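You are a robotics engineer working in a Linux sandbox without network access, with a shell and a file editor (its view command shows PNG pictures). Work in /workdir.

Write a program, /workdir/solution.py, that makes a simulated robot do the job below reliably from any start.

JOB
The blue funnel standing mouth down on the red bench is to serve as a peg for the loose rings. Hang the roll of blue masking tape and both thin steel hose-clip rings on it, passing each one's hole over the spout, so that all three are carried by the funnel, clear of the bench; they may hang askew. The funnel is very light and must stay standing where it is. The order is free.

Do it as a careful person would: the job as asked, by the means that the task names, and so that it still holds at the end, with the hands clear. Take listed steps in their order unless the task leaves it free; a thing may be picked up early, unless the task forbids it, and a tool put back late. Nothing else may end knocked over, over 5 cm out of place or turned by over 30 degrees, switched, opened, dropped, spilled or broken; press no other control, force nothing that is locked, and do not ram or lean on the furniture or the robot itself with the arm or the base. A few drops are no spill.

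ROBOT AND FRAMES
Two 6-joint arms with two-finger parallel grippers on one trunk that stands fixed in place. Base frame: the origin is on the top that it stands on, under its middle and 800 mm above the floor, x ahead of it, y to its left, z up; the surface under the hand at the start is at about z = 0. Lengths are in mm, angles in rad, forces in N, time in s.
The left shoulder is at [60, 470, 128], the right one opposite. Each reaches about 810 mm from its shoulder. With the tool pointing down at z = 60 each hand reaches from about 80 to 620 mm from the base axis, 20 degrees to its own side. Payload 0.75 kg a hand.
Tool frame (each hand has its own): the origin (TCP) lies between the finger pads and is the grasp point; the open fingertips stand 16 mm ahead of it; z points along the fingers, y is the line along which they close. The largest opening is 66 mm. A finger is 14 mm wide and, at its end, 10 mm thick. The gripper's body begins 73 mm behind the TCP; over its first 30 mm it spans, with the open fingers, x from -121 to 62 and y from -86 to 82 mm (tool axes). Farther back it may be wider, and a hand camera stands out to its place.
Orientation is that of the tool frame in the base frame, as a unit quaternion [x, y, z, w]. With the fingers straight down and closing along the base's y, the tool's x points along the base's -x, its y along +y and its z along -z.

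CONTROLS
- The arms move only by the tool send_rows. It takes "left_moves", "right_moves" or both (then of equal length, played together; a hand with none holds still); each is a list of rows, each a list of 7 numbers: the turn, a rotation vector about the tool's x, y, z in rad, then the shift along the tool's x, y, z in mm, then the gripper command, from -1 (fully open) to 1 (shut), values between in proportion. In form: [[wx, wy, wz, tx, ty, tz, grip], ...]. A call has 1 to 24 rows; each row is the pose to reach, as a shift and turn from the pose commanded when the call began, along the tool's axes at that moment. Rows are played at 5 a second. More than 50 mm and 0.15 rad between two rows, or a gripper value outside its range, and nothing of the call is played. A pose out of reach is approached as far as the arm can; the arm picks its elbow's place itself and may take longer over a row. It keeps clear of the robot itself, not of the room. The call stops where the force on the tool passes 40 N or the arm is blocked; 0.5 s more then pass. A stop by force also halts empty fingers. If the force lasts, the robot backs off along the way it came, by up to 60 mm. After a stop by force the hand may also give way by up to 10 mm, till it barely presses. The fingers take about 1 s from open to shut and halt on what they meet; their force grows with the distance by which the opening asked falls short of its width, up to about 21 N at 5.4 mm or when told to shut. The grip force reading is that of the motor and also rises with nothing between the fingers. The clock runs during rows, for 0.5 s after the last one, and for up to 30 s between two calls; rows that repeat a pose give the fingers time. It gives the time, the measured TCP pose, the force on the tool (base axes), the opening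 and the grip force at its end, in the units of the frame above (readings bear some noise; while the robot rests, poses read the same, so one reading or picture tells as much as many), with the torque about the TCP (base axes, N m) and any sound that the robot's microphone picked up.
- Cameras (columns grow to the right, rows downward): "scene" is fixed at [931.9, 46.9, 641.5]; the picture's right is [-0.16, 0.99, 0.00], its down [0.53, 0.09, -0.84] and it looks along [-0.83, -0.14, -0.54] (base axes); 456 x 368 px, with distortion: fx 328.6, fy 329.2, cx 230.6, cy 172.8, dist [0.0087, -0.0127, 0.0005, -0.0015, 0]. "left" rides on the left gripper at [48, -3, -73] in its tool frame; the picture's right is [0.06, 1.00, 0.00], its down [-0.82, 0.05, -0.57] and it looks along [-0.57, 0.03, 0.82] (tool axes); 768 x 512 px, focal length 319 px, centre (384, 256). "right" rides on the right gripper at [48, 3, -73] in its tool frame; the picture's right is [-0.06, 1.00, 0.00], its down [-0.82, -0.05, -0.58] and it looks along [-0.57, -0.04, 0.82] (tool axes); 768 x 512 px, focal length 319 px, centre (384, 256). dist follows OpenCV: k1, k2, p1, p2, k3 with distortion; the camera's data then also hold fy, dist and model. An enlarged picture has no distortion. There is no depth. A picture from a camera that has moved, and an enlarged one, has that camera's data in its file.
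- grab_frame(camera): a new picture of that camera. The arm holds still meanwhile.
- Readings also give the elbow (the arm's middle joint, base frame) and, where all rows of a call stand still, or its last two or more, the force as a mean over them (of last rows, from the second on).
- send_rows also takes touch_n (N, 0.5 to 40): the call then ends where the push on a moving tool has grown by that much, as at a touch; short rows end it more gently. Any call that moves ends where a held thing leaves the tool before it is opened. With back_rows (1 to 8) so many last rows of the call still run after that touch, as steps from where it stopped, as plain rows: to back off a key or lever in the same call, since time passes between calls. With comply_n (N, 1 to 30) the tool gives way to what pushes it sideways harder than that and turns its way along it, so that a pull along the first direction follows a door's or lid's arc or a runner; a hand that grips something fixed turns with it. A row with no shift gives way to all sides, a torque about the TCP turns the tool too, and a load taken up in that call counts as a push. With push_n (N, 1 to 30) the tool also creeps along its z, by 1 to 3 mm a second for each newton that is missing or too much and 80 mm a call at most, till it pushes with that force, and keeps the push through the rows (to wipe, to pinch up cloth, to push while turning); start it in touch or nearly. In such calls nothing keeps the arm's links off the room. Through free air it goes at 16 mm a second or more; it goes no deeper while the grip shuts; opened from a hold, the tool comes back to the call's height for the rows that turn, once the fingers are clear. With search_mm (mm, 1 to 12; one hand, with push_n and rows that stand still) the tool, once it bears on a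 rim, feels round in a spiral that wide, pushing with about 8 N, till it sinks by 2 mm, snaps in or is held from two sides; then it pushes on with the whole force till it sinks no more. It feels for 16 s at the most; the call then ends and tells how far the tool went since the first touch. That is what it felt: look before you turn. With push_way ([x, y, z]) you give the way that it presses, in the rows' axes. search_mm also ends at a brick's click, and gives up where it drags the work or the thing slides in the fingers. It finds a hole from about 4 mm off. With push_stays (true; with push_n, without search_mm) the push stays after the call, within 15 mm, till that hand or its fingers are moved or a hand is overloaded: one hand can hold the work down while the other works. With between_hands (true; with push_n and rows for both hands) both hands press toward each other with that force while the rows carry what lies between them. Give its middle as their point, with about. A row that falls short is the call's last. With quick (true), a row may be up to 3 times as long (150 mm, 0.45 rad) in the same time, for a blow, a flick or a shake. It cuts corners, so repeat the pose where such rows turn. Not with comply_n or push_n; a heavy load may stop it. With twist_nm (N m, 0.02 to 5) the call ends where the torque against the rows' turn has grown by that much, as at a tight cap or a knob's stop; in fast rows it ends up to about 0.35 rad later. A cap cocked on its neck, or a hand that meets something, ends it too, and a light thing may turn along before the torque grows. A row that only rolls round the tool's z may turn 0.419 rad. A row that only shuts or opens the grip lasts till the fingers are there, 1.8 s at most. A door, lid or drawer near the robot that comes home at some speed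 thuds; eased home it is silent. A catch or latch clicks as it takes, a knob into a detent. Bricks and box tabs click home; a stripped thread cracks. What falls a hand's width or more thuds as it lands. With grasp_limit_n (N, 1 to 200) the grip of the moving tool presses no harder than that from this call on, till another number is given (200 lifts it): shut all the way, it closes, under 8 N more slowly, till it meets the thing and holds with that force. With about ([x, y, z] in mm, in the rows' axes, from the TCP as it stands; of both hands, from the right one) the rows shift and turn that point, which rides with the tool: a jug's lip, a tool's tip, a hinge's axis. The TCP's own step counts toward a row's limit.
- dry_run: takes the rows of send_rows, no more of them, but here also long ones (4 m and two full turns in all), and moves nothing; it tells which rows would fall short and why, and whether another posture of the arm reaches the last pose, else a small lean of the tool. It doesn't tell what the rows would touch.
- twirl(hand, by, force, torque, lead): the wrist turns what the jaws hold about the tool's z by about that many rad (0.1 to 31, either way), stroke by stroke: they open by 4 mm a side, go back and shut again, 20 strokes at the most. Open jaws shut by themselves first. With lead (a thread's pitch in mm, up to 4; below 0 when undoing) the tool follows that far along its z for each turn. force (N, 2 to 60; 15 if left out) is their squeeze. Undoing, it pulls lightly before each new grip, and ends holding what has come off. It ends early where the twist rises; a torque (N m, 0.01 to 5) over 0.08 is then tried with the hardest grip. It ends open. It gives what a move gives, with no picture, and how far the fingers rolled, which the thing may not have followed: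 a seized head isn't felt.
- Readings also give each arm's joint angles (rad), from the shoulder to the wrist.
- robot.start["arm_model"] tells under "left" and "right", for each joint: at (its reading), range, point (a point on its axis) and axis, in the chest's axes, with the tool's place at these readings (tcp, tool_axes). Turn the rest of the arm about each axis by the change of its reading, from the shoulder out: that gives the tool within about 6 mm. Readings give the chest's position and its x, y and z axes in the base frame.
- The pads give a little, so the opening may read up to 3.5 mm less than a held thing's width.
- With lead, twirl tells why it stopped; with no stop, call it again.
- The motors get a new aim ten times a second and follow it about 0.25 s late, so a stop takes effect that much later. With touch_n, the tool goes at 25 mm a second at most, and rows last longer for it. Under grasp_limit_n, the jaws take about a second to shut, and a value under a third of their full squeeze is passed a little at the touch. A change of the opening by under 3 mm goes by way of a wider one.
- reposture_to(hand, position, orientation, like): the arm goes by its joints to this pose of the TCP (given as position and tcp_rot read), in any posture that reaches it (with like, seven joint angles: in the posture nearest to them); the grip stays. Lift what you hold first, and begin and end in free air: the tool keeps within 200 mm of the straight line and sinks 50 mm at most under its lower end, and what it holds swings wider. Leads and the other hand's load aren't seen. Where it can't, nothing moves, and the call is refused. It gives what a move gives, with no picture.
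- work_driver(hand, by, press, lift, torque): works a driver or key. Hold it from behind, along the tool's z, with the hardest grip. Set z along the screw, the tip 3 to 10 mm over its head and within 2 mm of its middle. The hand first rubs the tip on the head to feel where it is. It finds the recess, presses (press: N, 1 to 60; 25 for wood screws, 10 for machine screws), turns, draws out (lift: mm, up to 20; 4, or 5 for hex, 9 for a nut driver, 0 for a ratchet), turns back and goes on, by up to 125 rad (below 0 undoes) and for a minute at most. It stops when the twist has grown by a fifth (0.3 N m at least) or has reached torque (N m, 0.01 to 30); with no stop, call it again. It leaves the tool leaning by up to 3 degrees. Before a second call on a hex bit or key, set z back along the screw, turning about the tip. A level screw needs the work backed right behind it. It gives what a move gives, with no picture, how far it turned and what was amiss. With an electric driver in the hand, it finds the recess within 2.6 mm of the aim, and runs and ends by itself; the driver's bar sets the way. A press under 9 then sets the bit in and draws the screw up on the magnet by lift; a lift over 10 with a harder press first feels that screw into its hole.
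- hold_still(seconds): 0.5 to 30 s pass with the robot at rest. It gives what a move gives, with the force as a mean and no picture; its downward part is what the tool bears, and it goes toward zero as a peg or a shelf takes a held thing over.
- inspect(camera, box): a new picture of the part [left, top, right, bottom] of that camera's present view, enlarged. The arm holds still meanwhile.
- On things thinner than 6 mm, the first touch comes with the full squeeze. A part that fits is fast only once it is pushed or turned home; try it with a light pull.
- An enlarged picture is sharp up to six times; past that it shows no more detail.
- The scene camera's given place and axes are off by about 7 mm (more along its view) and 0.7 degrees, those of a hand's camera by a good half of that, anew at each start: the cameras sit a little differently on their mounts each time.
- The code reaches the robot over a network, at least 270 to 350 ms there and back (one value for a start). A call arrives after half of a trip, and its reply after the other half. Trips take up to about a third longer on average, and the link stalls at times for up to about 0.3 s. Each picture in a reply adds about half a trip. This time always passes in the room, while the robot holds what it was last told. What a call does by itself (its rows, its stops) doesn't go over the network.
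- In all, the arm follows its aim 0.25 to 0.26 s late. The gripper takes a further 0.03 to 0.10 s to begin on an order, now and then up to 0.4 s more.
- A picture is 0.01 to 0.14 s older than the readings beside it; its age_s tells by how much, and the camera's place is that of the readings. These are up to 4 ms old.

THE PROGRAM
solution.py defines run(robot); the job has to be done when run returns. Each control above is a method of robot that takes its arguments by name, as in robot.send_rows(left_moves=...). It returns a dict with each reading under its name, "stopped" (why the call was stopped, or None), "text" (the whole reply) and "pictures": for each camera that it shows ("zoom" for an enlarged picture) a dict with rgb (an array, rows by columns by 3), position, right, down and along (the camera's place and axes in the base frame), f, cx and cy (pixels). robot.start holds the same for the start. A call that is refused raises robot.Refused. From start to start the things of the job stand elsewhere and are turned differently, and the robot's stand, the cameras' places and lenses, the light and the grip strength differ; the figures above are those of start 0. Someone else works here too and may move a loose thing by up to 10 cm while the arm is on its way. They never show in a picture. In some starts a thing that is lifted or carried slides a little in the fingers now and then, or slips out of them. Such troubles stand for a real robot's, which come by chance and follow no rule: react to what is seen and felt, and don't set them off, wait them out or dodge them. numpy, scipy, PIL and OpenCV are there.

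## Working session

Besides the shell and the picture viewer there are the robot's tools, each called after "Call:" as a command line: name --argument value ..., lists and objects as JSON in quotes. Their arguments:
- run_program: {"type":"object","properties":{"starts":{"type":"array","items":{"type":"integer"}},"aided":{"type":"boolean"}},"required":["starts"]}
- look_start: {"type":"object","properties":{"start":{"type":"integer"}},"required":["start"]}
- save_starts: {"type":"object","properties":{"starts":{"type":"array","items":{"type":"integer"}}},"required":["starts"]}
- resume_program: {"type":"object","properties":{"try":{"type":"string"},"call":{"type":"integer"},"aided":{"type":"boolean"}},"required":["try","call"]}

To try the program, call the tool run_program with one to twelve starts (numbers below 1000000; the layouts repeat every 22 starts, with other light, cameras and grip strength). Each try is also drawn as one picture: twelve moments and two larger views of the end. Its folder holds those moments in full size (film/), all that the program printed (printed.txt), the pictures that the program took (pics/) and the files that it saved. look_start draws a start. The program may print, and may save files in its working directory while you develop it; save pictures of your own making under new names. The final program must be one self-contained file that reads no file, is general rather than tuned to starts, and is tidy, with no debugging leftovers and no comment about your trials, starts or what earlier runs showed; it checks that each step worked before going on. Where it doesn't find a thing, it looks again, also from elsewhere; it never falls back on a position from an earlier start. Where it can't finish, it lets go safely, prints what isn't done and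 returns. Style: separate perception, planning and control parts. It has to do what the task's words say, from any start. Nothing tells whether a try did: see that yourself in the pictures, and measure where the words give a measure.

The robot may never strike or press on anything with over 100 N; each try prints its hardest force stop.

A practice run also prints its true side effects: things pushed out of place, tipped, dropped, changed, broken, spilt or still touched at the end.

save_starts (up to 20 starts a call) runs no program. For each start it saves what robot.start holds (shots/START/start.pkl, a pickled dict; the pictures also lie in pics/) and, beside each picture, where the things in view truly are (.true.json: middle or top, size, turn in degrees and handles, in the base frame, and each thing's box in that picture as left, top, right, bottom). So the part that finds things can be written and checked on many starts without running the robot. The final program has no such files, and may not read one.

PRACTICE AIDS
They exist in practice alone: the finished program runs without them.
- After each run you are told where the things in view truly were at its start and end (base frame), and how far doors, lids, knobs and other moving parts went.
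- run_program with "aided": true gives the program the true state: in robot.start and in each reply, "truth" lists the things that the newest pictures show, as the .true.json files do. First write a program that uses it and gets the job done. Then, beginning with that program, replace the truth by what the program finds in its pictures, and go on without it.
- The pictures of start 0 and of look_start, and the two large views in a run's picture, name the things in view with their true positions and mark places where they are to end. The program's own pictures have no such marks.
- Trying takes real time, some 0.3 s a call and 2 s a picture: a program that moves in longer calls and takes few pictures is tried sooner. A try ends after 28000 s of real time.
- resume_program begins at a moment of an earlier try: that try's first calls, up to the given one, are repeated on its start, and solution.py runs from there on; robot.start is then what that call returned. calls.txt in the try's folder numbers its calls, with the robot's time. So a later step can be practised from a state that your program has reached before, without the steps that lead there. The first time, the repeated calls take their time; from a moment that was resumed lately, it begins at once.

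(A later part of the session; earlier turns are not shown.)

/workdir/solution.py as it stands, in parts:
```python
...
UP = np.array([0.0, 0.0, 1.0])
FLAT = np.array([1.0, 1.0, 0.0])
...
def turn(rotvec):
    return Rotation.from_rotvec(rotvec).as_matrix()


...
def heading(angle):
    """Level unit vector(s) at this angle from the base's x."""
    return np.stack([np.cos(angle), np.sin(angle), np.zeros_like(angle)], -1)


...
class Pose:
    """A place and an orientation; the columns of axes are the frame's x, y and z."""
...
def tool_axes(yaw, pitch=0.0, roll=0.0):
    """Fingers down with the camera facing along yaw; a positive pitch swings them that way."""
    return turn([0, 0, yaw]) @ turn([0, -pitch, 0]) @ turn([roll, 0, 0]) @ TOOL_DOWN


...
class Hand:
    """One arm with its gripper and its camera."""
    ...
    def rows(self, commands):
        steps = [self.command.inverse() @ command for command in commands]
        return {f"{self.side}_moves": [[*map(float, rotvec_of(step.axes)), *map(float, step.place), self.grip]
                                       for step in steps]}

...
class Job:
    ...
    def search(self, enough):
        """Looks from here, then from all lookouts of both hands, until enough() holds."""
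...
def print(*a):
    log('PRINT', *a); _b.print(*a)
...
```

```bash
cd /workdir/dev; cat parts/20_perception.py
```

```text
# =============================================================================
# Perception
# =============================================================================

# Edges of a finger as its own hand's camera sees them: (x, y beyond the pad, z) in the tool frame.
FINGER_OUTLINE = np.array([[17.3, 22.0, -30.0], [8.3, 0.9, 16.0], [8.3, 0.0, 16.0],
                           [-1.7, 0.0, 16.0], [-26.5, 7.0, -52.0]])


class View:
    """A picture, its camera, and the colour channels that the things stand out in."""

    def __init__(self, picture):
        axes = [unit(np.asarray(picture[name], float)) for name in ("right", "down", "along")]
        self.camera = Pose(np.asarray(picture["position"], float), np.column_stack(axes))
        self.focal = np.array([picture["f"], picture.get("fy", picture["f"])], float)
        self.middle = np.array([picture["cx"], picture["cy"]], float) - 0.5
        self.size = np.array(picture["rgb"].shape[1::-1])
        self.colours = rgb = picture["rgb"].astype(np.float32)
        red, green, blue = cv2.split(rgb)
        self.channels = {"blue": (blue - red) / (blue + red + 30),
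                         "red": (red - green) / (red + green + 20),
                         "paint": (red - green) / 100,
                         "light": np.log(green + 15),
                         "pale": np.log((rgb.min(2) + 15) / (rgb.max(2) + 15)),
                         "free": np.ones_like(green)}

    def project(self, points):
        local = self.camera.to_local(points)
        return local[..., :2] / np.maximum(local[..., 2:], 1e-3) * self.focal + self.middle

    def scale_at(self, point):
        """Pixels per mm at this point."""
        return self.focal[0] / max(self.camera.to_local(point)[2], 1.0)

    def sample(self, channel, pixels):
        """Values at a 2-D array of pixels; NaN outside the picture and behind the fingers."""
        columns, rows = np.moveaxis(np.clip(pixels, -1e4, 1e4).astype(np.float32), -1, 0)
        values, free = (cv2.remap(self.channels[name], columns, rows, cv2.INTER_LINEAR)
                        for name in (channel, "free"))
        return np.where(free > 0.99, values, np.nan)

    def shows(self, points):
        return np.isfinite(self.sample("free", self.project(np.atleast_2d(points))[None])[0])

    def mask_fingers(self, tool, opening):
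        """Marks the wedge that each finger covers as unseen."""
        for side in (-1, 1):
            corners = self.project(finger_outline(tool, opening, side))
            reach = 20.0 * self.focal[0]
            wedge = np.vstack([corners[1:4], corners[1] + reach * unit(corners[0] - corners[1]),
                               corners[3] + reach * unit(corners[4] - corners[3])])
            hull = cv2.convexHull(wedge.round().astype(np.int32))
            cv2.fillConvexPoly(self.channels["free"], hull, 0.0)
            cv2.polylines(self.channels["free"], [hull], True, 0.0, int(self.focal[0] / 45) + 1)

    def hide_line(self, points, width):
        """Marks a closed line of this width (mm) as unseen."""
        cv2.polylines(self.channels["free"], [self.project(points).round().astype(np.int32)], True, 0.0,
                      int(width * self.scale_at(points[0])) + 1)

    def bench_point(self):
        """Where the part of the picture that no finger covers meets the bench."""
        ray = self.camera.axes @ [0.0, -0.3, 1.0]
        return self.camera.place - ray * self.camera.place[2] / min(ray[2], -0.3)

    def box_around(self, point, half_width):
        """The part of the picture, in its own proportions, that holds this much round a point."""
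        half = np.minimum(half_width * self.scale_at(point) * self.size / self.size[1], self.size / 2)
        middle = np.clip(self.project(point), half, self.size - half)
        return [int(v) for v in (*(middle - half), *(middle + half))]


def finger_outline(tool, opening, side):
    return tool.to_base((FINGER_OUTLINE + [0, opening / 2, 0]) * [1, side, 1])


@dataclass(eq=False)
class Sighting:
    """A round thing as fitted to a picture: its pose has the middle of its foot as origin."""
    pose: Pose
    support: float                   # share of its outline that the picture confirms
    housing: np.ndarray = None       # clips: the way from the middle to the screw housing

    @property
    def place(self):
        return self.pose.place

    @property
    def axis(self):
        return self.pose.axes[:, 2]


# ---- finding things on the bench --------------------------------------------

def plane_grid(middle, half_width, step):
    offsets = np.arange(-half_width, half_width + step / 2, step)
    x, y = np.meshgrid(middle[0] + offsets, middle[1] + offsets)
    return np.dstack([x, y, np.zeros_like(x)])


def annulus_mean(values, inner, outer):
    """Mean of the known values over an annulus round each cell, and the share that is known."""
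    span = np.arange(-int(outer), int(outer) + 1)
    radius = np.hypot(*np.meshgrid(span, span))
    kernel = ((radius >= inner) & (radius <= outer)).astype(np.float32)
    known, total = (cv2.filter2D(image.astype(np.float32), -1, kernel / kernel.sum(),
                                 borderType=cv2.BORDER_CONSTANT)
                    for image in (np.isfinite(values), np.nan_to_num(values)))
    return total / np.maximum(known, 0.05), known


def peaks(score, grid, least, apart, count):
    """The places of the highest scores, no two closer than apart."""
    score, found = score.copy(), []
    while len(found) < count and score.max() >= least:
        place = grid[np.unravel_index(score.argmax(), score.shape)]
        found.append(place)
        score[np.linalg.norm(grid - place, axis=-1) < apart] = -np.inf
    return found


# Annuli (inner radius, outer radius, height) that are blue (+) or not blue (-), with weights.
TAPE_PATTERN = ((43, 54, 25, 1.0), (0, 34, 25, -0.7), (62, 70, 25, -0.3))
FUNNEL_PATTERN = ((40, 54, 6, 0.5), (0, 30, 36, 0.5), (64, 76, 3, -0.8))


def blue_candidates(view, pattern, middle, half_width, step=2.5):
    grid = plane_grid(middle, half_width + 80, step)
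    score = np.zeros(grid.shape[:2])
    for inner, outer, height, weight in pattern:
        blue = np.clip(view.sample("blue", view.project(grid + height * UP)) / 0.12 - 0.3, 0, 1)
        mean, known = annulus_mean(blue, inner / step, outer / step)
        score += np.where(known > 0.35, weight * mean, -1.0)
    return peaks(score, grid, 0.45, 50, 4)


def moved(image, shift):
    """The image as sampled this many cells (x, y) away from each cell."""
    return np.roll(image, -np.round(shift[1::-1]).astype(int), (0, 1))


def clip_candidates(view, middle, half_width):
    """Places at the height of middle where a thin light or pale line runs round a clip-sized circle."""
    step = float(np.clip(1 / view.scale_at(middle), 0.35, 0.7))
    grid = plane_grid(middle, half_width + 25, step) + middle[2] * UP
    pixels = view.project(grid + CLIP_HEIGHT * UP)
    images = [cv2.GaussianBlur(view.sample(name, pixels), (0, 0), 0.7) for name in ("light", "pale")]
    gap = max(1.1, 1.5 / view.scale_at(middle)) / step
    score = np.zeros_like(images[0])
    ways = heading(np.arange(16) * np.pi / 16)
    for way in ways:
        ridge = np.fmax(*(image - np.maximum(moved(image, gap * way), moved(image, -gap * way))
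                          for image in images))
        ridge = np.minimum(np.fmax(ridge / 0.25 - 0.1, 0), 1)
        ridge = cv2.dilate(ridge, np.ones((int(1.5 / step) // 2 * 2 + 1,) * 2, np.uint8))
        score += moved(ridge, CLIP_RADIUS / step * way) + moved(ridge, -CLIP_RADIUS / step * way)
    return peaks(score / (2 * len(ways)), grid, 0.17, 15, 5)


# ---- fitting outlines -------------------------------------------------------

@dataclass
class Outline:
    """Points of a model's outline with their tangents, and how the outline shows."""
    points: np.ndarray
    tangents: np.ndarray
    rises: dict                      # per channel, the least change going outward; signed
    ridge: bool = False              # a thin line rather than a step


def circle(radius, height, angles):
    return radius * heading(angles) + height * UP, heading(angles + np.pi / 2)


def silhouette(profile, eye, spacing=3.0):
    """Points and tangents of a round solid's outline as seen from eye, in the solid's frame."""
    rim = [(0.0, profile[0][1]), *profile, (0.0, profile[-1][1])]
    distance, toward = np.hypot(eye[0], eye[1]) + 1e-6, bearing(eye)

    def faces_eye(a, b, angles):
        return ((b[1] - a[1]) * (distance * np.cos(angles - toward) - a[0])
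                > (b[0] - a[0]) * (eye[2] - a[1]))

    pieces = []
    for below, corner, above in zip(rim, rim[1:], rim[2:]):
        angles = np.linspace(0, 2 * np.pi, max(16, int(2 * np.pi * corner[0] / spacing)), endpoint=False)
        angles = angles[faces_eye(below, corner, angles) != faces_eye(corner, above, angles)]
        pieces.append(circle(*corner, angles))
    for (r0, z0), (r1, z1) in zip(profile, profile[1:]):
        cosine = (r0 + (r1 - r0) / (z1 - z0) * (eye[2] - z0)) / distance
        for sign in (-1, 1) if abs(cosine) < 1 else ():
            way = heading(toward + sign * np.arccos(cosine))
            foot, top = r0 * way + z0 * UP, r1 * way + z1 * UP
            shares = np.linspace(0, 1, int(np.linalg.norm(top - foot) / spacing) + 2)[1:-1, None]
            pieces.append((foot + shares * (top - foot), np.tile(unit(top - foot), (len(shares), 1))))
    return [np.vstack(part) for part in zip(*pieces)]


def full_turn(count):
    return np.linspace(0, 2 * np.pi, count, endpoint=False)


def funnel_silhouette(eye):
    """The part of the funnel's outline that does not have the funnel itself behind it."""
    points, tangents = silhouette(FUNNEL, eye, spacing=1.5)
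    rim_radius, rim_height = FUNNEL[1]
    behind = eye + (points - eye) * (eye[2] - rim_height) / (eye[2] - points[:, 2:])
    clear = (np.hypot(behind[:, 0], behind[:, 1]) > rim_radius - 0.1) | (points[:, 2] <= rim_height)
    return points[clear], tangents[clear]


def bore_outline(eye):
    """The edge of the spout's bore; seen aslant, its far side is lit and has no clear edge."""
    angles = full_turn(40)
    if angle_between(eye - SPOUT_TOP * UP, UP) > 0.2:
        angles = angles[np.cos(angles - bearing(eye)) > -0.35]
    return Outline(*circle(SPOUT_BORE, SPOUT_TOP, angles), {"light": 0.15})


def funnel_outlines(eye):
    points, tangents = funnel_silhouette(eye)
    return [Outline(points[::2], tangents[::2], {"blue": -0.15}), bore_outline(eye)]


def spout_outlines(eye):
    points, tangents = funnel_silhouette(eye)
    upper = points[:, 2] > SPOUT_TOP - 15
    return [bore_outline(eye), Outline(points[upper], tangents[upper], {"blue": -0.15})]


def tape_outlines(eye):
    return [Outline(*silhouette(((TAPE_OUTER, 0.0), (TAPE_OUTER, TAPE_HEIGHT)), eye), {"blue": -0.15}),
            Outline(*circle(TAPE_CORE, TAPE_HEIGHT, full_turn(90)), {"blue": 0.06})]


def clip_outlines(eye):
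    return [Outline(*circle(CLIP_RADIUS, CLIP_HEIGHT, full_turn(90)), {"pale": 0.06, "light": 0.15}, ridge=True)]


def hung_clip_outlines(eye):
    """Against the blue funnel only the band's top edge is pale; its sides mirror the blue."""
    return [Outline(*circle(CLIP_RADIUS, CLIP_HEIGHT, full_turn(90)), {"pale": 0.12}, ridge=True)]


def edge_response(profiles, rise, ridge=False, gap=4):
    """How much each position along each profile looks like an edge or a line; 1 is just enough."""
    before, after = (np.pad(part, pad, constant_values=np.nan) for part, pad in
                     ((profiles[:, :-gap], ((0, 0), (gap, 0))), (profiles[:, gap:], ((0, 0), (0, gap)))))
    return (profiles - np.maximum(before, after) if ridge else after - before) / rise


def best_offsets(response, offsets):
    """Per row: the offset in the middle of the strongest response near zero, and that response."""
    response = np.nan_to_num(response, nan=-1.0)
    nearness = 1 - 0.4 * (offsets / offsets[-1]) ** 2
    best = (response * nearness).argmax(1)
    strength = response[np.arange(len(best)), best]
    weights = np.clip(response - 0.6 * strength[:, None], 0, None)
    weights *= np.abs(np.arange(len(offsets)) - best[:, None]) <= 6
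    return (weights @ offsets) / np.maximum(weights.sum(1), 1e-6), strength


def match_outlines(view, pose, outlines, reach):
    """Searches reach mm to either side of the outlines; gives the model points, the normals
    and the pixels of what was found, and how many points were looked for in all."""
    matches, total = [], 0
    for outline in (outline for outline in outlines if len(outline.points)):
        points = pose.to_base(outline.points)
        scale = view.scale_at(points.mean(0))
        pixels = view.project(points)
        along = unit(view.project(pose.to_base(outline.points + 0.1 * outline.tangents)) - pixels)
        normals = along[:, ::-1] * [1, -1]
        inward = view.project(pose.to_base(outline.points * UP)) - pixels
        normals *= -np.sign((normals * inward).sum(1))[:, None]
        width = max(1.5, (0.9 if outline.ridge else 0.4) * scale)
        steps = int(4 * reach * scale / width) + 5
        offsets = np.arange(-steps, steps + 1) * width / 4
        probes = pixels[:, None] + offsets[:, None] * normals[:, None]
        lanes = [probes + side * width / 2 * along[:, None] for side in (-1, 0, 1)]
        responses = [edge_response(np.mean([view.sample(name, lane) for lane in lanes], 0), rise, outline.ridge)
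                     for name, rise in outline.rises.items()]
        shift, strength = best_offsets(np.max(responses, 0), offsets)
        found = strength > 1
        matches.append((outline.points[found], normals[found], (pixels + shift[:, None] * normals)[found]))
        total += len(points)
    return (*(np.vstack(part) for part in zip(*matches)), total)


def fit_outlines(view, outlines_from, guess, reaches, spread, tilt_spread, tolerance=0.35):
    """Fits a round model to the picture. The guess is trusted to within spread (mm, along its
    axes) and tilt_spread; each pass searches the next of reaches to either side of the outline."""
    pivot = outlines_from(guess.to_local(view.camera.place))[0].points.mean(0) * UP
    scale = view.scale_at(guess.to_base(pivot))
    tolerance = max(tolerance * scale, 0.6)
    prior = np.r_[np.broadcast_to(spread, 3), tilt_spread, tilt_spread]

    def posed(change):
        rotation = turn([change[3], change[4], 0.0])
        return guess @ Pose(change[:3] + pivot - rotation @ pivot, rotation)

    def misfit(change):
        return ((view.project(posed(change).to_base(points)) - targets) * normals).sum(1)

    def residuals(change, width):
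        error = misfit(change) / width
        return np.r_[np.sign(error) * np.sqrt(np.log1p(error ** 2)), change / prior]

    change = np.zeros(5)
    for reach in reaches:
        pose = posed(change)
        outlines = outlines_from(pose.to_local(view.camera.place))
        points, normals, targets, total = match_outlines(view, pose, outlines, reach)
        if len(points) < 8:
            return Sighting(pose, 0.0)
        width = max(tolerance / 2, reach * scale / 6)
        change = least_squares(residuals, change, args=(width,), x_scale=[1, 1, 1, 0.02, 0.02], max_nfev=25).x
    return Sighting(posed(change), float((np.abs(misfit(change)) < tolerance).sum() / total))


def mount_error(views, tool, opening):
    """How far a hand's camera sits from its given place (tool frame), from pictures of the
    open fingers over different parts of the bench; zero if the fingers do not stand out."""
    view = views[0]
    paint = np.max([other.channels["paint"] for other in views], 0)
    view.channels["fingers"] = np.clip(paint, 0.1, 0.7)
    points, tangents = [], []
    for side in (-1, 1):
        corners = finger_outline(tool, opening, side)
        for start, end, share, count in ((1, 0, 0.45, 20), (2, 3, 0.9, 10), (3, 4, 0.4, 20)):
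            run = corners[end] - corners[start]
            points.append(corners[start] + np.linspace(0.08, share, count)[:, None] * run)
            tangents.append(np.tile(unit(run) * side * (1 if start > end else -1), (count, 1)))
    points, tangents = np.vstack(points), np.vstack(tangents)

    def misfit(shift):
        return ((view.project(points - shift) - targets) * normals).sum(1)

    shift = np.zeros(3)
    for reach in (35, 12, 5):
        pixels = view.project(points - shift)
        normals = unit(view.project(points - shift + 0.1 * tangents) - pixels)[:, ::-1] * [1, -1]
        offsets = np.arange(-reach, reach + 0.1, 0.5)
        probes = (pixels[:, None] + offsets[:, None] * normals[:, None]).astype(np.float32)
        profiles = cv2.remap(view.channels["fingers"], probes[..., 0], probes[..., 1], cv2.INTER_LINEAR)
        moves, strength = best_offsets(edge_response(profiles, 0.15), offsets)
        targets = pixels + moves[:, None] * normals
        shift = least_squares(lambda s: misfit(s) * (strength > 1), shift, loss="cauchy", f_scale=reach / 6).x
    agreed = (np.abs(misfit(shift)) < 1.5) & (strength > 1)
    return shift @ tool.axes if agreed.mean() > 0.7 else np.zeros(3)
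```

```bash
cd /workdir/dev; cat parts/25_finding.py; cat summ.py ev.py show.py; ls /workdir/runs | tail -12
```

```text
# ---- the things themselves --------------------------------------------------

def best_of(sightings, least=0.0):
    sightings = [sighting for sighting in sightings if sighting.support >= least]
    return max(sightings, key=attrgetter("support"), default=None)


def lies_on_bench(sighting):
    return abs(sighting.place[2]) < 30 and angle_between(sighting.axis, UP) < 0.25


def find_blue(view, pattern, outlines_from, middle, half_width):
    fits = [fit_outlines(view, outlines_from, upright(place), (12, 6, 3, 1.5, 1), (30, 30, 10), 0.06)
            for place in blue_candidates(view, pattern, middle, half_width)]
    return [fit for fit in fits if lies_on_bench(fit)]


def find_funnel(view, middle, half_width):
    return best_of(find_blue(view, FUNNEL_PATTERN, funnel_outlines, middle, half_width), 0.55)


def find_tapes(view, middle, half_width):
    return [tape for tape in find_blue(view, TAPE_PATTERN, tape_outlines, middle, half_width) if tape.support > 0.3]


def find_clips(view, middle, half_width):
    clips = []
    for place in clip_candidates(view, middle, half_width):
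        top = place + CLIP_HEIGHT * UP
        guesses = (upright(place + depth * unit(top - view.camera.place)) for depth in (0, -12, 12))
        fits = [fit_outlines(view, clip_outlines, guess, (3, 2, 1, 1), (30, 30, 12), 0.06) for guess in guesses]
        clip = best_of(filter(lies_on_bench, fits), 0.3)
        if clip:
            clip.housing = find_housing(view, clip.pose)
            clips.append(clip)
    return clips


def find_housing(view, clip):
    """The way from a clip's middle to its screw housing: the pale lump outside the band."""
    ways = heading(full_turn(72))
    points = np.arange(23.0, 28.0)[:, None, None] * ways + 0.8 * CLIP_HEIGHT * UP
    red = view.sample("red", view.project(clip.to_base(points)))
    pale = np.nan_to_num(np.clip(1 - red / max(np.median(np.nan_to_num(red)), 0.1), 0, 1)).mean(0)
    pale = sum(np.roll(pale, shift) for shift in range(-5, 6)) / 11
    return clip.axes @ ways[pale.argmax()] if pale.max() > 0.25 else None


def rim_share(view, funnel):
    """How much of the ring round the spout's bore is blue and lighter than the bore."""
    pixels = view.project(funnel.to_base([circle(share * SPOUT_BORE, SPOUT_TOP, full_turn(24))[0] for share in (0.6, 1.18)]))
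    (bore, rim), blue = view.sample("light", pixels), view.sample("blue", pixels)[1]
    return np.mean((blue > 0.22) & (rim > np.nan_to_num(bore, nan=9.0).min() + 0.35))


def find_spout(view, expected, half_width):
    """The middle of the spout's tip: a dark disc in a blue rim."""
    step = 0.4
    grid = plane_grid(expected, half_width + 8, step) + expected[2] * UP
    light, blue = (view.sample(name, view.project(grid)) for name in ("light", "blue"))
    bore, known = annulus_mean(light, 0, 0.7 * SPOUT_BORE / step)
    rim, rim_blue = (annulus_mean(image, 1.05 * SPOUT_BORE / step, 1.3 * SPOUT_BORE / step)[0]
                     for image in (light, blue))
    score = np.where(known > 0.6, (rim - bore) * np.clip(rim_blue / 0.3, 0, 1), 0.0)
    fits = [fit_outlines(view, spout_outlines, upright(place - SPOUT_TOP * UP), (1.5, 0.8, 0.4),
                         (20, 20, 10), 0.004, tolerance=0.2) for place in peaks(score, grid, 0.2, 6, 3)]
    spout = best_of((Sighting(fit.pose, fit.support * rim_share(view, fit.pose)) for fit in fits), 0.45)
    return spout.pose.to_base(SPOUT_TOP * UP) if spout else None


def find_held(view, outlines_from, expected, pinch):
    """A ring in the fingers, which may have slid or swung about the y axis of the frame pinch."""
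    ring = fit_outlines(view, outlines_from, expected, (6, 3, 1.5, 1), 8, 0.15)
    if ring.support > 0.6:
        return ring
    slides = [Pose(np.array([x, 0.0, z]), turn([0.0, swing, 0.0]))
              for swing in (0.0, -0.3, 0.3, -0.65, 0.65, -1.0, 1.0) for x, z in ((0, 0), (-6, 3), (6, 3))]
    other = best_of(fit_outlines(view, outlines_from, pinch @ slide @ pinch.inverse() @ expected,
                                 (4, 2, 1, 1), 8, 0.15) for slide in slides)
    return best_of([other if other.support > 1.25 * ring.support else ring], 0.2)


def count_hung(view, outlines_from, foot, hole, heights, most):
    """How many rings hang round the funnel, with their feet at about these heights. Each ring's
    outline is hidden before the next is looked for."""
    leans = [np.zeros(3), *(0.25 * heading(full_turn(6)))]
    guesses = [Pose(foot + height * UP + 0.7 * hole * lean, turn_between(UP, unit(UP + lean)))
               for height, lean in product(heights, leans)]
    reaches = np.array([0.2, 0.1, 0.05, 0.04]) * hole
    for count in range(most):
        fits = (fit_outlines(view, outlines_from, guess, reaches, 8, 0.2) for guess in guesses)
        ring = best_of((fit for fit in fits if level_distance(fit.place, foot) < 0.7 * hole
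                        and abs(fit.place[2] - np.mean(heights)) < 22), 0.28 if count else 0.4)
        if ring is None:
            return count
        view.hide_line(ring.pose.to_base(outlines_from(ring.pose.to_local(view.camera.place))[-1].points), 0.6)
    return most


def bare_mask(view):
    """The pixels that show the red bench, the worn patches that fade out of it, or a blue thing."""
    colours = cv2.GaussianBlur(view.colours, (0, 0), 1.5)
    red, green, blue = cv2.split(colours)
    painted = (red - green) / (red + green + 20) > 0.19
    slope = np.hypot(*(cv2.Sobel(np.log(colours + 15), -1, *order) for order in ((1, 0), (0, 1)))).max(2) / 8
    faded = (slope < 0.035) & ((red - blue) / (red + blue + 30) > 0.04)
    smooth = cv2.morphologyEx((painted | faded).astype(np.uint8), cv2.MORPH_OPEN, np.ones((5, 5), np.uint8))
    regions = cv2.connectedComponents(smooth, connectivity=4)[1]
    share = np.bincount(regions.ravel(), painted.ravel()) / np.maximum(np.bincount(regions.ravel()), 1)
    return painted | (smooth > 0) & (share[regions] > 0.3) | (view.channels["blue"] > 0.3)


class ClutterMap:
    """Where, at a few heights, something other than the job's things may stand on the bench."""
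    STEP, HALF_WIDTH, MIDDLE = 4.0, 720.0, np.array([200.0, 0.0, 0.0])
    LEVELS = np.array([0.0, 25.0, 50.0])

    def __init__(self):
        self.grid = plane_grid(self.MIDDLE, self.HALF_WIDTH, self.STEP)
        self.weight = np.full((len(self.LEVELS), *self.grid.shape[:2]), 1e-3)
        self.covered = 0.7 * self.weight

    def add(self, view):
        """Near and steep views count the most."""
        view.channels["bare"] = bare_mask(view).astype(np.float32)
        bare = np.array([view.sample("bare", view.project(self.grid + level * UP)) for level in self.LEVELS])
        rays = view.camera.place - self.grid
        weight = np.where(np.isfinite(bare), (300 * rays[..., 2] / (rays ** 2).sum(-1)) ** 4, 0.0)
        self.covered += weight * np.nan_to_num(1 - bare)
        self.weight += weight

    def gaps(self, own_place, own_radius):
        """A function that gives the level distance of points from the clutter. What lies within
        own_radius of own_place is left out, and thin things count only on the bench itself."""
        covered = (self.covered > 0.55 * self.weight) & (
            np.linalg.norm((self.grid - own_place) * FLAT, axis=-1) > own_radius)
        masks = [cv2.morphologyEx(mask.astype(np.uint8), cv2.MORPH_OPEN, np.ones((5, 5) if level else (2, 2), np.uint8))
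                 for mask, level in zip(covered, self.LEVELS)]
        maps = np.array([cv2.distanceTransform(1 - mask, cv2.DIST_L2, 5) for mask in masks]) * self.STEP

        def look_up(points):
            cells = np.round((points - self.grid[0, 0])[:, :2] / self.STEP).astype(int)
            columns, rows = np.clip(cells, 0, len(self.grid) - 1).T
            return maps[np.abs(points[:, 2:] - self.LEVELS).argmin(1), rows, columns]

        return look_up
import sys,glob,re,numpy as np
for d in sorted(sum([glob.glob(f'/workdir/runs/{r}*') for r in sys.argv[1:]],[])):
    try: L=open(d+'/log.txt').read().split('\n')
    except OSError: continue
    def last(n,first=False):
        x=[l for l in L if l.strip().startswith('truth '+n)]
        return re.sub(r'\s+',' ',x[0 if first else -1].split(n)[1]).replace('.','').replace('[ ','[') if x else ''
    errs=np.array([[float(v) for v in l.split('[')[1].split(']')[0].split()] for l in L if l.startswith('     err')]+[[0,0,0]])
    F=max([np.linalg.norm([float(v) for v in l.split('F=[')[1].split(']')[0].split()]) for l in L if 'F=[' in l]+[0])
    print(d.split('/')[-1],'F',last('funnel',True),'->',last('funnel'),'T',last('masking tape'),'C',last('hose clip'))
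    print('    err50/90 %.1f %.1f Fmax %.0f'%(*np.percentile(np.linalg.norm(errs,axis=1),(50,90)),F),'picks',sum(l.startswith('> pick') for l in L),'right' if any(' rows r ' in l for l in L) else '',[l for l in L if l.startswith('END')][-1:], 'CRASH' if any('Traceback' in l for l in L) else '')
import sys,glob,re
# ev.py run [before] [k-th PRINT ...]
L=open(glob.glob(f'/workdir/runs/{sys.argv[1]}*/log.txt')[-1]).read().split('\n')
n=int(sys.argv[2]) if len(sys.argv)>2 else 12
M=[]
for l in L:
    if l.startswith('     err') and M:
        for j in range(len(M)-1,-1,-1):
            if ' rows ' in M[j]: M[j]+=' e'+l.split('err')[1].split(']')[0]+']'; break
    else: M.append(l)
M=[re.sub(r'\s+',' ',re.sub(r' d=\[[^\]]*\]| t=[\d.]+','',l)).replace('[ ','[').replace(' ]',']')[:175] for l in M]
P=[i for i,l in enumerate(M) if l.startswith('PRINT') and 'Done' not in l]
if len(sys.argv)>3 and sys.argv[3].startswith('#'):
    i=[i for i,l in enumerate(M) if l.strip().startswith(sys.argv[3]+' ')][0]; print('\n'.join(M[i:i+n]))
else:
  for k,i in enumerate(P):
    if len(sys.argv)>3 and str(k) not in sys.argv[3:]: continue
    print('-----',k); print('\n'.join(M[max(0,i-n):i+3]))
import sys
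from common import *
def load(run):
    D=pickle.load(open(glob.glob(f'/workdir/runs/{run}*/data.pkl')[-1],'rb'))
    for d in D: d['cam']['rgb']=cv2.imdecode(d['cam']['rgb'],1)
    return D
def view_of(d):
    v=View(d['cam']); v.rgb=d['cam']['rgb']; v.tool=Pose(d['p'],d['R'])
    if d['w'] is not None:
        if d['mount'] is not None: v.camera=v.camera.shifted(d['R']@d['mount'])
        v.mask_fingers(v.tool,d['w'])
    return v
def drawn(d,i,least=0.2):
    v=view_of(d); im=v.rgb.copy(); y=20
    best={}
    for n,p,R,s in d['fits']:
        k=(n,tuple(np.round(p[:2]/60)))
        if s>least and s>best.get(k,(0,))[0]: best[k]=(s,n,p,R)
    for s,n,p,R in best.values():
        if n in globals(): drawfit(im,v,Sighting(Pose(p,R),s),globals()[n])
        cv2.putText(im,'%s %.2f'%(n[:5],s),(70,y),0,0.7,(255,255,0),2); y+=24
    cv2.putText(im,str(i),(5,28),0,1,(0,255,0),2)
    return im
if __name__=='__main__':
    D=load(sys.argv[1]); idx=[]
    for a in sys.argv[2].split(','):
        a=a.split('-'); idx+=list(range(int(a[0]),min(int(a[-1])+1,len(D))))
    cols=int(sys.argv[3]) if len(sys.argv)>3 else 4
    w=min(768,1800//cols)
    mont([drawn(D[i],i,2 if len(sys.argv)>4 else 0.2) for i in idx],cols=cols,w=w,h=w*2//3)
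011_start4
012_start0
012_start4
013_start0
014_start0
015_start10
016_start0
016_start10
017_start1
017_start13
017_start21
017_start5
```

```bash
cd /workdir/dev; python3 summ.py 017; grep PRINT ../runs/017_start21/log.txt | uniq -c; ls ../runs/017_start21; python3 ev.py 017_start21 22 0
```

```text
017_start1 F  [196 281 63] t0 ->  [196 281 63] t0 T  [202 281 46] t6 C  [199 285 75] t33 [208 272 65] t19
    err50/90 2.1 3.6 Fmax 19 picks 4  ['END t 351.9 mount [-1.5  1.4 -0.8]'] 
017_start13 F  [205 85 63] t0 ->  [205 85 63] t0 T  [208 97 45] t5 C  [206 107 74] t169 [198 103 65] t20
    err50/90 2.4 4.6 Fmax 20 picks 5  ['END t 366.6 mount [-8.4 -2.5 -0.4]'] 
017_start21 F  [206 249 63] t0 ->  [203 252 63] t0 T  [191 246 45] t5 C  [185 257 104] t87 [60 370 6] t0
    err50/90 1.1 2.8 Fmax 27 picks 15  ['END t 728.0 mount [-0.  -1.7 -0.7]'] 
017_start5 F  [223 82 63] t0 ->  [223 82 63] t0 T  [219 89 46] t7 C  [224 91 73] t29 [208 93 65] t16
    err50/90 2.2 4.9 Fmax 31 picks 5 right ['END t 365.4 mount [-1.2 -0.5  0.2]'] 
      1 PRINT Trying again: the hose clip is not in the fingers.
      1 PRINT Trying again: there is no way to take the hose clip.
      1 PRINT Trying again: the hose clip is not seen on the funnel.
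     11 PRINT Trying again: there is no way to take the hose clip.
      1 PRINT Done: roll of tape, 1 of 1 seen hanging on the funnel.
      1 PRINT Not done: hose clip, 0 of 2 seen hanging on the funnel.
calls.txt
data.pkl
film
film.png
log.txt
pics
printed.txt
solution.py
----- 0
< choose_grasp yaw -2.31 pitch 0.20 side 0 cpu 0.6
 #50 rows l n=22 p=[33.6 188.3 127.1] w=66.1 F=[-1. -1. 7.] e [0.7 2.2 -2.6]
 #51 look 20 
 #52 look 21 zoom
 fit clip s=0.86 at [20.2 166.5 1.3] tilt [-0. -2.9] | in tool [-0.4 4.8 127.7] [-12.8 1.9]
> choose_grasp hose clip 
< choose_grasp yaw -2.15 pitch 0.20 side 0 cpu 0.7
 #54 rows l n=4 p=[33.6 173.4 131.7] w=66.1 F=[0. 11. -4.] e [1.6 0.8 -1.3]
 #55 look 22 zoom
 fit clip s=0.87 at [20.1 166.7 2.2] tilt [-0.3 -3.2] | in tool [7.4 -4.1 130.1] [-11.3 0.2]
 #56 rows l n=8 p=[25.8 164.9 69.2] w=66.1 F=[0. -1. 6.] e [1.8 0.7 0.1]
 #57 look 23 zoom
 fit clip s=0.89 at [21.3 164. 1.7] tilt [-0.5 -3.4] | in tool [7.1 -1.7 67.] [-11.2 0.1]
 #58 rows l n=4 p=[24.5 163.4 45.1] w=66.1 F=[1. -4. 6.] e [1.7 1.3 -0.4]
 #59 look 24 zoom
 fit clip s=0.89 at [21.7 163.2 1.] tilt [-0.4 -3.5] | in tool [5.3 -1. 43.5] [-11.2 0.2]
 #60 rows l n=4 p=[22.2 160.7 23.2] w=66.1 F=[-0. -3. 6.] e [0.9 0.4 0.2]
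 #61 look 25 zoom
 fit clip s=0.92 at [21.8 162. 1.1] tilt [-0.2 -3.5] | in tool [4.9 -0.3 21.8] [-11.2 -0.]
 #62 rows l n=3 p=[21.4 160.4 22.5] w=40.3 F=[-1. -3. 8.] 
 #63 rows l n=7 p=[26.9 165.5 54.7] w=29.8 F=[-1. -0. -10.] e [1.8 1.2 -2.4]
 truth hose clip [22. 150. 6.] t0 [60. 370. 6.] t0
PRINT Trying again: the hose clip is not in the fingers.
> let_go
 #64 rows l n=3 p=[26.5 165.3 54.8] w=66.0 F=[2. -3. 2.] 
```

View /workdir/shots/21/pics/000_scene.png

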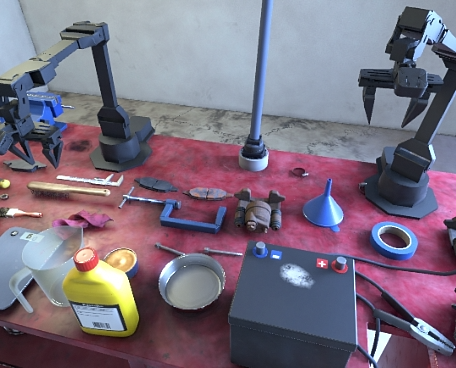

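```bash
cd /workdir/dev; grep -m3 truth ../runs/017_start21/log.txt; python3 ev.py 017_start21 42 2 | cut -c1-150
```

```text
      truth funnel [206. 249.  63.] t0
      truth masking tape [271. 427.  13.] t0
      truth hose clip [ 24. 163.   6.] t0 [ 60. 370.   6.] t0
----- 2
 fit held s=0.43 at [164.9 273.7 181.1] tilt [4.4 9.5] | in tool [9.4 -0.4 14.8] [-9.4 10.]
 fit spout at [204.2 245.2 117.2] | in tool [-23.8 3.8 87.7]
< carry_to_spout cpu 3.8
> close_in 
 #197 rows l n=7 p=[192.4 254.8 161.3] w=40.8 F=[-2. 1. 5.] e [0.4 1.9 0.5]
 truth hose clip [191. 255. 147.] t5 [60. 370. 6.] t0
 #198 look 38 zoom
 fit held s=0.47 at [204.5 244.9 130.1] tilt [14. -7.2] | in tool [-8.4 1. 33.9] [-26.4 3.6]
 fit spout at [202.1 246. 123.3] | in tool [-4.5 0.3 40.]
 #199 rows l n=3 p=[188.3 256.3 167.1] w=40.8 F=[2. -2. -9.] e [-0.3 0.4 -1.3]
 truth hose clip [186. 257. 153.] t4 [60. 370. 6.] t0
< close_in cpu 2.4
 #200 rows l n=6 p=[187.7 256.2 141.6] w=40.8 F=[-2. 0. 11.] e [-0.9 0.3 2.6]
 truth hose clip [186. 257. 127.] t6 [60. 370. 6.] t0
 #201 rows l n=2 p=[188. 256. 139.5] w=40.8 F=[-2. 0. 11.] e [-0.6 0.1 0.5]
 truth hose clip [186. 257. 125.] t13 [60. 370. 6.] t0
 #202 look 39 zoom
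 fit held s=0.46 at [209.7 238.5 100.4] tilt [11.6 -8.6] | in tool [-19. 1.5 44.] [-25.4 1.]
 fit spout at [203. 245.2 122.6] | in tool [-14.3 2.1 20.3]
 #203 rows l n=7 p=[188. 258. 118.7] w=39.4 F=[10. -9. 23.] e [7.9 -5. 5.7]
 truth funnel [203. 251. 61.] t0
 truth masking tape [191. 246. 45.] t5
 truth hose clip [189. 257. 103.] t78 [60. 370. 6.] t0
> let_go
 #204 rows l n=3 p=[182.3 263.5 109.8] w=65.9 F=[2. 0. 3.] 
 truth funnel [203. 252. 63.] t0
 truth hose clip [185. 257. 104.] t87 [60. 370. 6.] t0
 #205 rows l n=9 p=[171.3 271.8 168.2] w=65.9 F=[1. -2. -9.] e [-1.5 0.8 -0.6]
 #206 rows l n=4 p=[171. 272.2 199.4] w=65.9 F=[1. -1. -9.] e [-0.3 0.4 -0.6]
< let_go cpu 0.0
> inspect_funnel hose clip
 #207 rows l n=8 p=[190.3 260.9 217.5] w=65.9 F=[-5. 6. -8.] e [-1.2 -0.4 2.5]
 #208 look 40 zoom
 fit spout at [192.1 250.5 125.8] | in tool [-8.3 -3.5 92.]
 #209 rows l n=15 p=[205.3 262.3 215.9] w=65.9 F=[-6. 7. -4.] e [0.8 -0.5 0.9]
 #210 look 41 zoom
 fit spout at [191.3 250.4 126.1] | in tool [-15.4 -9.6 89.8]
 #211 rows l n=24 p=[183.8 249.7 213.9] w=65.9 F=[3. -6. 1.] 
 #212 rows l n=2 p=[183.8 249.8 213.8] w=65.9 F=[2. -6. 1.] e [-0.8 -0.5 -1.2]
 #213 look 42 zoom
 fit spout at [193.1 251.2 124.9] | in tool [-9.3 2.5 88.9]
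< inspect_funnel 0 cpu 1.7
PRINT Trying again: the hose clip is not seen on the funnel.
> let_go
 #214 rows l n=2 p=[183.7 250. 213.8] w=65.9 F=[3. -4. 1.] e [0.1 0. -0.1]
```

```bash
cd /workdir/dev; python3 ev.py 017_start21 34 '#170' | cut -c1-150; python3 show.py 017_start21 25,34-40 4
```

```text
 #170 dry left hand would fall short: row 5 (row 5: the arm would meet the robot's body; short by 79.0 mm and 0.0 rad; no clear posture reaches the la
 #171 dry left hand would fall short: row 6 (row 6: the arm would meet the robot's body; short by 104.0 mm and 0.0 rad; no clear posture reaches the l
 #172 dry left hand would fall short: row 6 (row 6: the arm would meet the robot's body; short by 101.0 mm and 0.0 rad; no clear posture reaches the l
 #173 dry left hand would fall short: row 7 (row 7: the arm would meet the robot's body; short by 104.0 mm and 0.0 rad; no clear posture reaches the l
PRINT Trying again: there is no way to take the hose clip.
> let_go
 #174 rows l n=8 p=[71.6 308. 165.5] w=66.0 F=[-0. 10. -6.] e [-0.4 -0.4 -0.8]
 #175 rows l n=4 p=[71.4 308. 197.8] w=66.0 F=[1. -1. -9.] e [-0.2 0. -2.2]
< let_go cpu 0.0
 #176 look 28 
 fit clip s=0.91 at [18.1 156.6 1.8] tilt [0.5 -2.8] | in tool [-206.7 -78. 124.1] [20.1 0.6]
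 fit clip s=0.50 at [59.6 379. 6.3] tilt [3.6 0.] | in tool [-9.5 -1.9 205.] [22.1 4.1]
 #177 look 29 zoom
 fit clip s=0.51 at [60.2 379.5 6.2] tilt [1.9 -2.1] | in tool [-8.5 -1.5 206.2] [20.4 2.1]
> pick hose clip 
> choose_grasp hose clip 
< choose_grasp yaw -1.55 pitch 0.20 side 0 cpu 0.6
 #179 rows l n=13 p=[18.6 179.6 129.3] w=66.0 F=[-1. 0. 8.] e [0.9 1.4 -0.4]
 #180 look 30 
 #181 look 31 zoom
 fit clip s=0.93 at [19.6 154.1 1.] tilt [-0.2 -3.3] | in tool [0.5 -0.6 130.3] [-14.5 0.3]
> choose_grasp hose clip 
< choose_grasp yaw -1.55 pitch 0.20 side 0 cpu 0.5
 #183 rows l n=3 p=[18.7 163. 133.5] w=66.0 F=[1. 11. -4.] e [0.6 1. 0.]
 #184 look 32 zoom
 fit clip s=0.93 at [19. 154. 1.5] tilt [0.2 -3.1] | in tool [10.6 -0.7 131.5] [-11.3 0.6]
 #185 rows l n=8 p=[21.5 154.8 67.5] w=66.0 F=[-1. -2. 7.] e [2. 1.6 -1.]
 #186 look 33 zoom
 fit clip s=0.96 at [20.2 151.2 1.3] tilt [-0.4 -3.6] | in tool [6.1 -1.1 65.9] [-11.3 -0.6]
 #187 rows l n=4 p=[21.7 150.1 45.2] w=66.0 F=[0. -2. 6.] e [2.3 0.2 -0.1]
 #188 look 34 zoom
 fit clip s=0.98 at [20.6 150.1 1.1] tilt [-0.4 -3.6] | in tool [6.9 -1.4 43.6] [-11.5 0.3]
 #189 rows l n=4 p=[21. 147.4 22.5] w=66.0 F=[-1. -2. 7.] e [0.7 0.3 -0.6]
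 #190 look 35 zoom
```

View /workdir/m0.png

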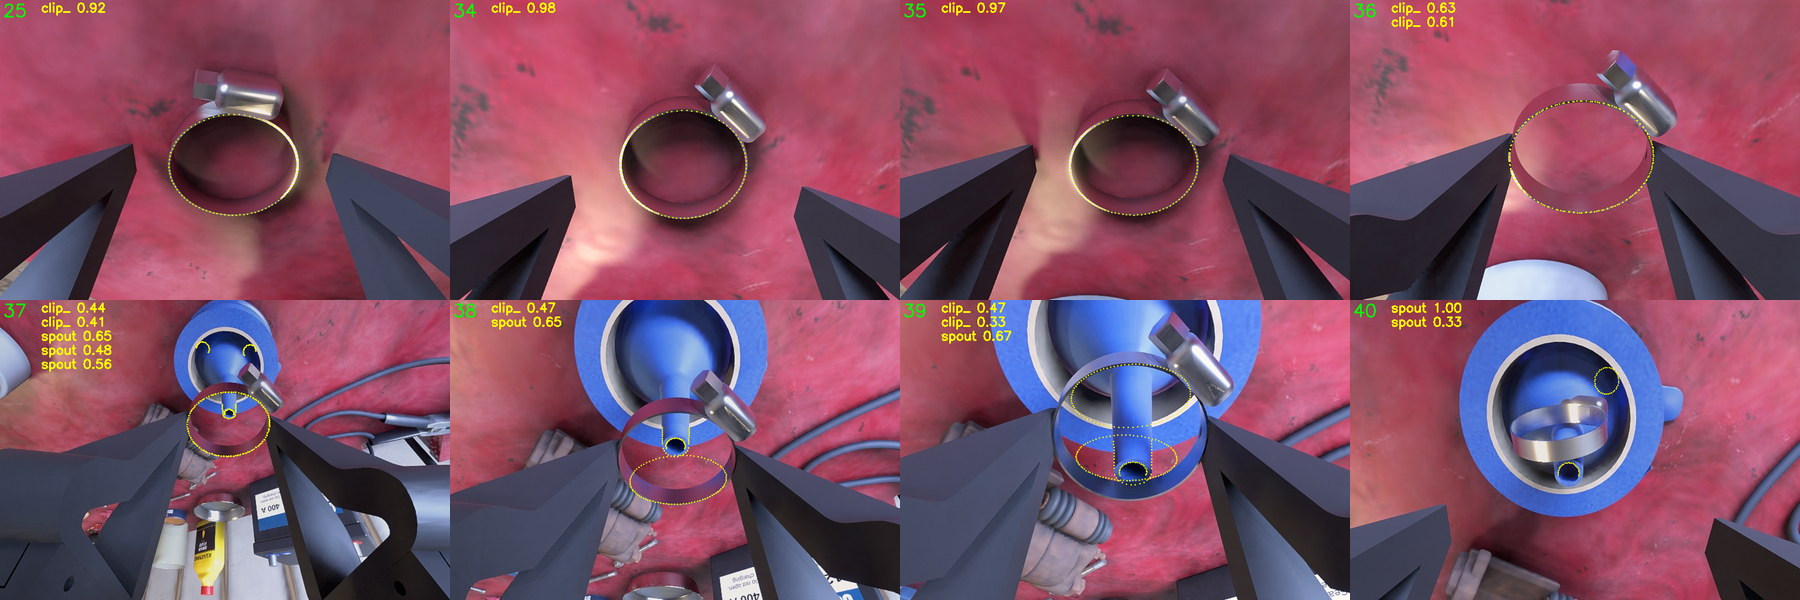

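```bash
cd /workdir/dev; L=../runs/017_start21/log.txt; n=$(grep -n "there is no way" $L | head -1 | cut -d: -f1); head -$n $L | tail -125 | grep -v " dry " | cut -c1-170 | tail -24; head -$n $L | grep " dry " | sed 's/.*fall short: //' | cut -c1-110 | awk '{print NR": "$0}' | sed -n '1,14p;37,44p'
```

```text
  #62 rows l n=3 d=[0. 0. 0.] t=149.9 p=[ 21.4 160.4  22.5] w=40.3 F=[-1. -3.  8.] 
  #63 rows l n=7 d=[ -4.3   4.5 -43.6] t=152.2 p=[ 26.9 165.5  54.7] w=29.8 F=[ -1.  -0. -10.] 
      truth hose clip [ 22. 150.   6.] t0 [ 60. 370.   6.] t0
     err [ 1.8  1.2 -2.4] [ 0.2 -0.7 -0. ]
PRINT Trying again: the hose clip is not in the fingers.
> let_go
  #64 rows l n=3 d=[0. 0. 0.] t=155.0 p=[ 26.5 165.3  54.8] w=66.0 F=[ 2. -3.  2.] 
  #65 rows l n=13 d=[  1.3   1.  -90.6] t=158.5 p=[ 37.  175.6 143.6] w=66.0 F=[-1. -2. -9.] 
     err [ 2.1  0.5 -0.3] [-0.  -0.4 -0. ]
  #66 rows l n=6 d=[ -6.9  -0.1 -56. ] t=160.6 p=[ 38.5 175.7 199.5] w=66.0 F=[ 1. -1. -9.] 
     err [ 1.5  0.1 -0.5] [-0.  -0.4 -0.1]
< let_go  cpu 0.0
> pick hose clip 
> choose_grasp hose clip 
< choose_grasp yaw -1.42 pitch -0.40 side 0 cpu 0.8
  #105 rows l n=17 d=[156.3 -58.2  66.2] t=181.8 p=[ 69.5 326.8 122. ] w=66.0 F=[-1. -1.  6.] 
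     err [1.5 1.1 0.4] [-0.4 -0.5  0.2]
  #106 look 26 
  #107 look 27 zoom
     fit clip s=0.50 at [ 61.3 376.5   4.4] tilt [ 3.2 -0.4] | in tool [  1.1  -0.7 127.7] [21.3  3.5]
> choose_grasp hose clip 
PRINT Trying again: there is no way to take the hose clip.
1: row 5 (row 5: the arm would meet the robot's body; short by 72.0 mm and 0.0 rad; no clear posture reaches the 
2: row 5 (row 5: the arm would meet the robot's body; short by 62.0 mm and 0.0 rad; no clear posture reaches the 
3: row 4 (row 4: the arm would meet the robot's body; short by 81.0 mm and 0.0 rad; no clear posture reaches the 
4: row 4 (row 4: the arm would meet the robot's body; short by 91.0 mm and 0.0 rad; no clear posture reaches the 
5: row 5 (row 5: the arm would meet the robot's body; short by 66.0 mm and 0.0 rad; no clear posture reaches the 
6: row 5 (row 5: the arm would meet the robot's body; short by 75.0 mm and 0.0 rad; no clear posture reaches the 
7: row 5 (row 5: the arm would meet the robot's body; short by 51.0 mm and 0.0 rad; no clear posture reaches the 
8: row 5 (row 5: the arm would meet the robot's body; short by 58.0 mm and 0.0 rad; no clear posture reaches the 
9: row 4 (row 4: the arm would meet the robot's body; short by 98.0 mm and 0.0 rad; no clear posture reaches the 
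10: row 4 (row 4: the arm would meet the robot's body; short by 83.0 mm and 0.0 rad; no clear posture reaches the 
11: row 4 (row 4: the arm would meet the robot's body; short by 93.0 mm and 0.0 rad; no clear posture reaches the 
12: row 3 (row 3: the arm would meet the robot's body; short by 97.0 mm and 0.0 rad; no clear posture reaches the 
13: row 5 (row 5: the arm would meet the robot's body; short by 61.0 mm and 0.0 rad; no clear posture reaches the 
14: row 5 (row 5: the arm would meet the robot's body; short by 50.0 mm and 0.0 rad; no clear posture reaches the 
37: row 5 (row 5: the arm would meet the robot's body; short by 36.0 mm and 0.0 rad; no clear posture reaches the 
38: row 3 (row 3: the arm would meet the robot's body; short by 77.0 mm and 0.0 rad; no clear posture reaches the 
39: row 2 (row 2: the arm would meet the robot's body; short by 65.0 mm and 0.0 rad; no clear posture reaches the 
40: row 3 (row 3: the arm would meet the robot's body; short by 88.0 mm and 0.0 rad; no clear posture reaches the 
41: row 3 (row 3: the arm would meet the robot's body; short by 55.0 mm and 0.0 rad; no clear posture reaches the 
42: row 3 (row 3: the arm would meet the robot's body; short by 63.0 mm and 0.0 rad; no clear posture reaches the 
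43: row 3 (row 3: the arm would meet the robot's body; short by 71.0 mm and 0.0 rad; no clear posture reaches the 
44: row 4 (row 4: the arm would meet the robot's body; short by 93.0 mm and 0.0 rad; no clear posture reaches the 
```

```bash
cd /workdir/dev; python3 show.py 017_start21 26-29 4
```

```text
(no output)
```

View /workdir/m0.png

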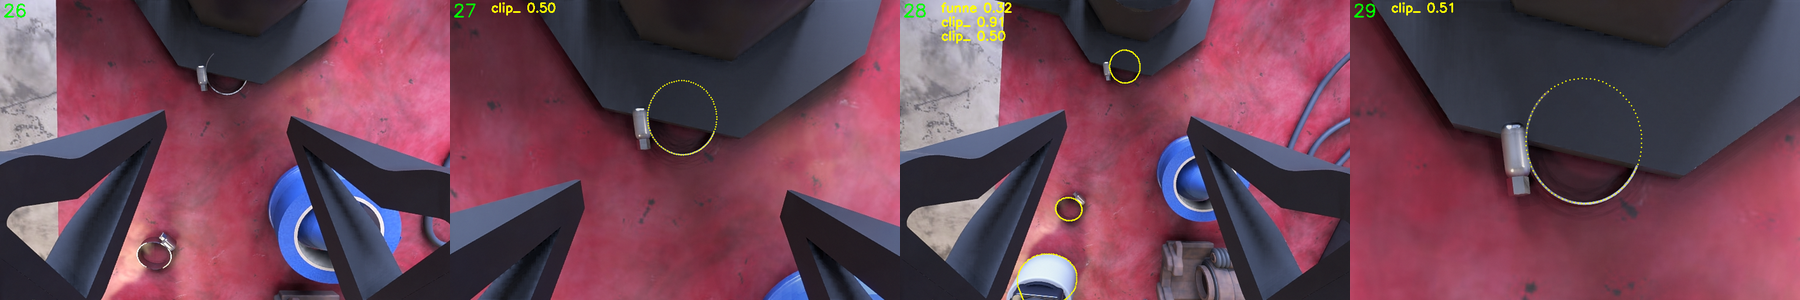

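```bash
cd /workdir/dev; cat build.sh; cat > exp_base.py <<'EOF'

import re
def run(robot):
    h = Hand(robot, 'left')
    out = open('exp.txt', 'w')
    for az, grip, spin, height in [(-1.57,-1,0,3),(-1.57,1,0,3),(-1.57,1,0,8),(-1.57,1,0,14),(-1.57,1,0,25),(-1.57,1,1.57,3),(-1.57,1,-1.57,3),(-1.57,1,0.7,3),(-1.57,1,3.1,3),(-1.2,1,0,3),(-1.2,-1,0,3),(-0.8,1,0,3),(-0.8,-1,0,3),(0,1,0,3),(-1.9,1,0,3)]:
        line = []
        for tilt in (0.2, 0.35, 0.5, 0.65, 0.8, 0.95):
            axes = tool_axes(az, -tilt) @ turn([0, 0, spin])
            def at(r, z=height): return Pose(h.shoulder * FLAT + r * heading(az) + z * UP - axes @ [3.3, 0, 16], axes)
            radii = np.arange(130, 87, -2.0)
            h.grip = float(grip)
            t = robot.dry_run(**h.rows([at(200, 200), at(200)] + [at(r) for r in radii]))['text']
            m = re.search(r'fall short: rows? (\d+)', t)
            line.append('%5s' % ('ok' if not m else ('-' if int(m.group(1)) < 4 else '%d' % radii[int(m.group(1)) - 4]) + ('b' if 'body' in t else 'j')))
        print('az %.2f grip %d spin %.1f z %d' % (az, grip, spin, height), *line, file=out, flush=True)
EOF
cat parts/*.py exp_base.py > ../solution.py
```

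```text
#!/bin/sh
cd /workdir/dev
if [ "$1" = final ]; then cat parts/*.py > ../solution.py; else cat parts/*.py hook.py $1 > ../solution.py; fi
python3 -m py_compile ../solution.py
```

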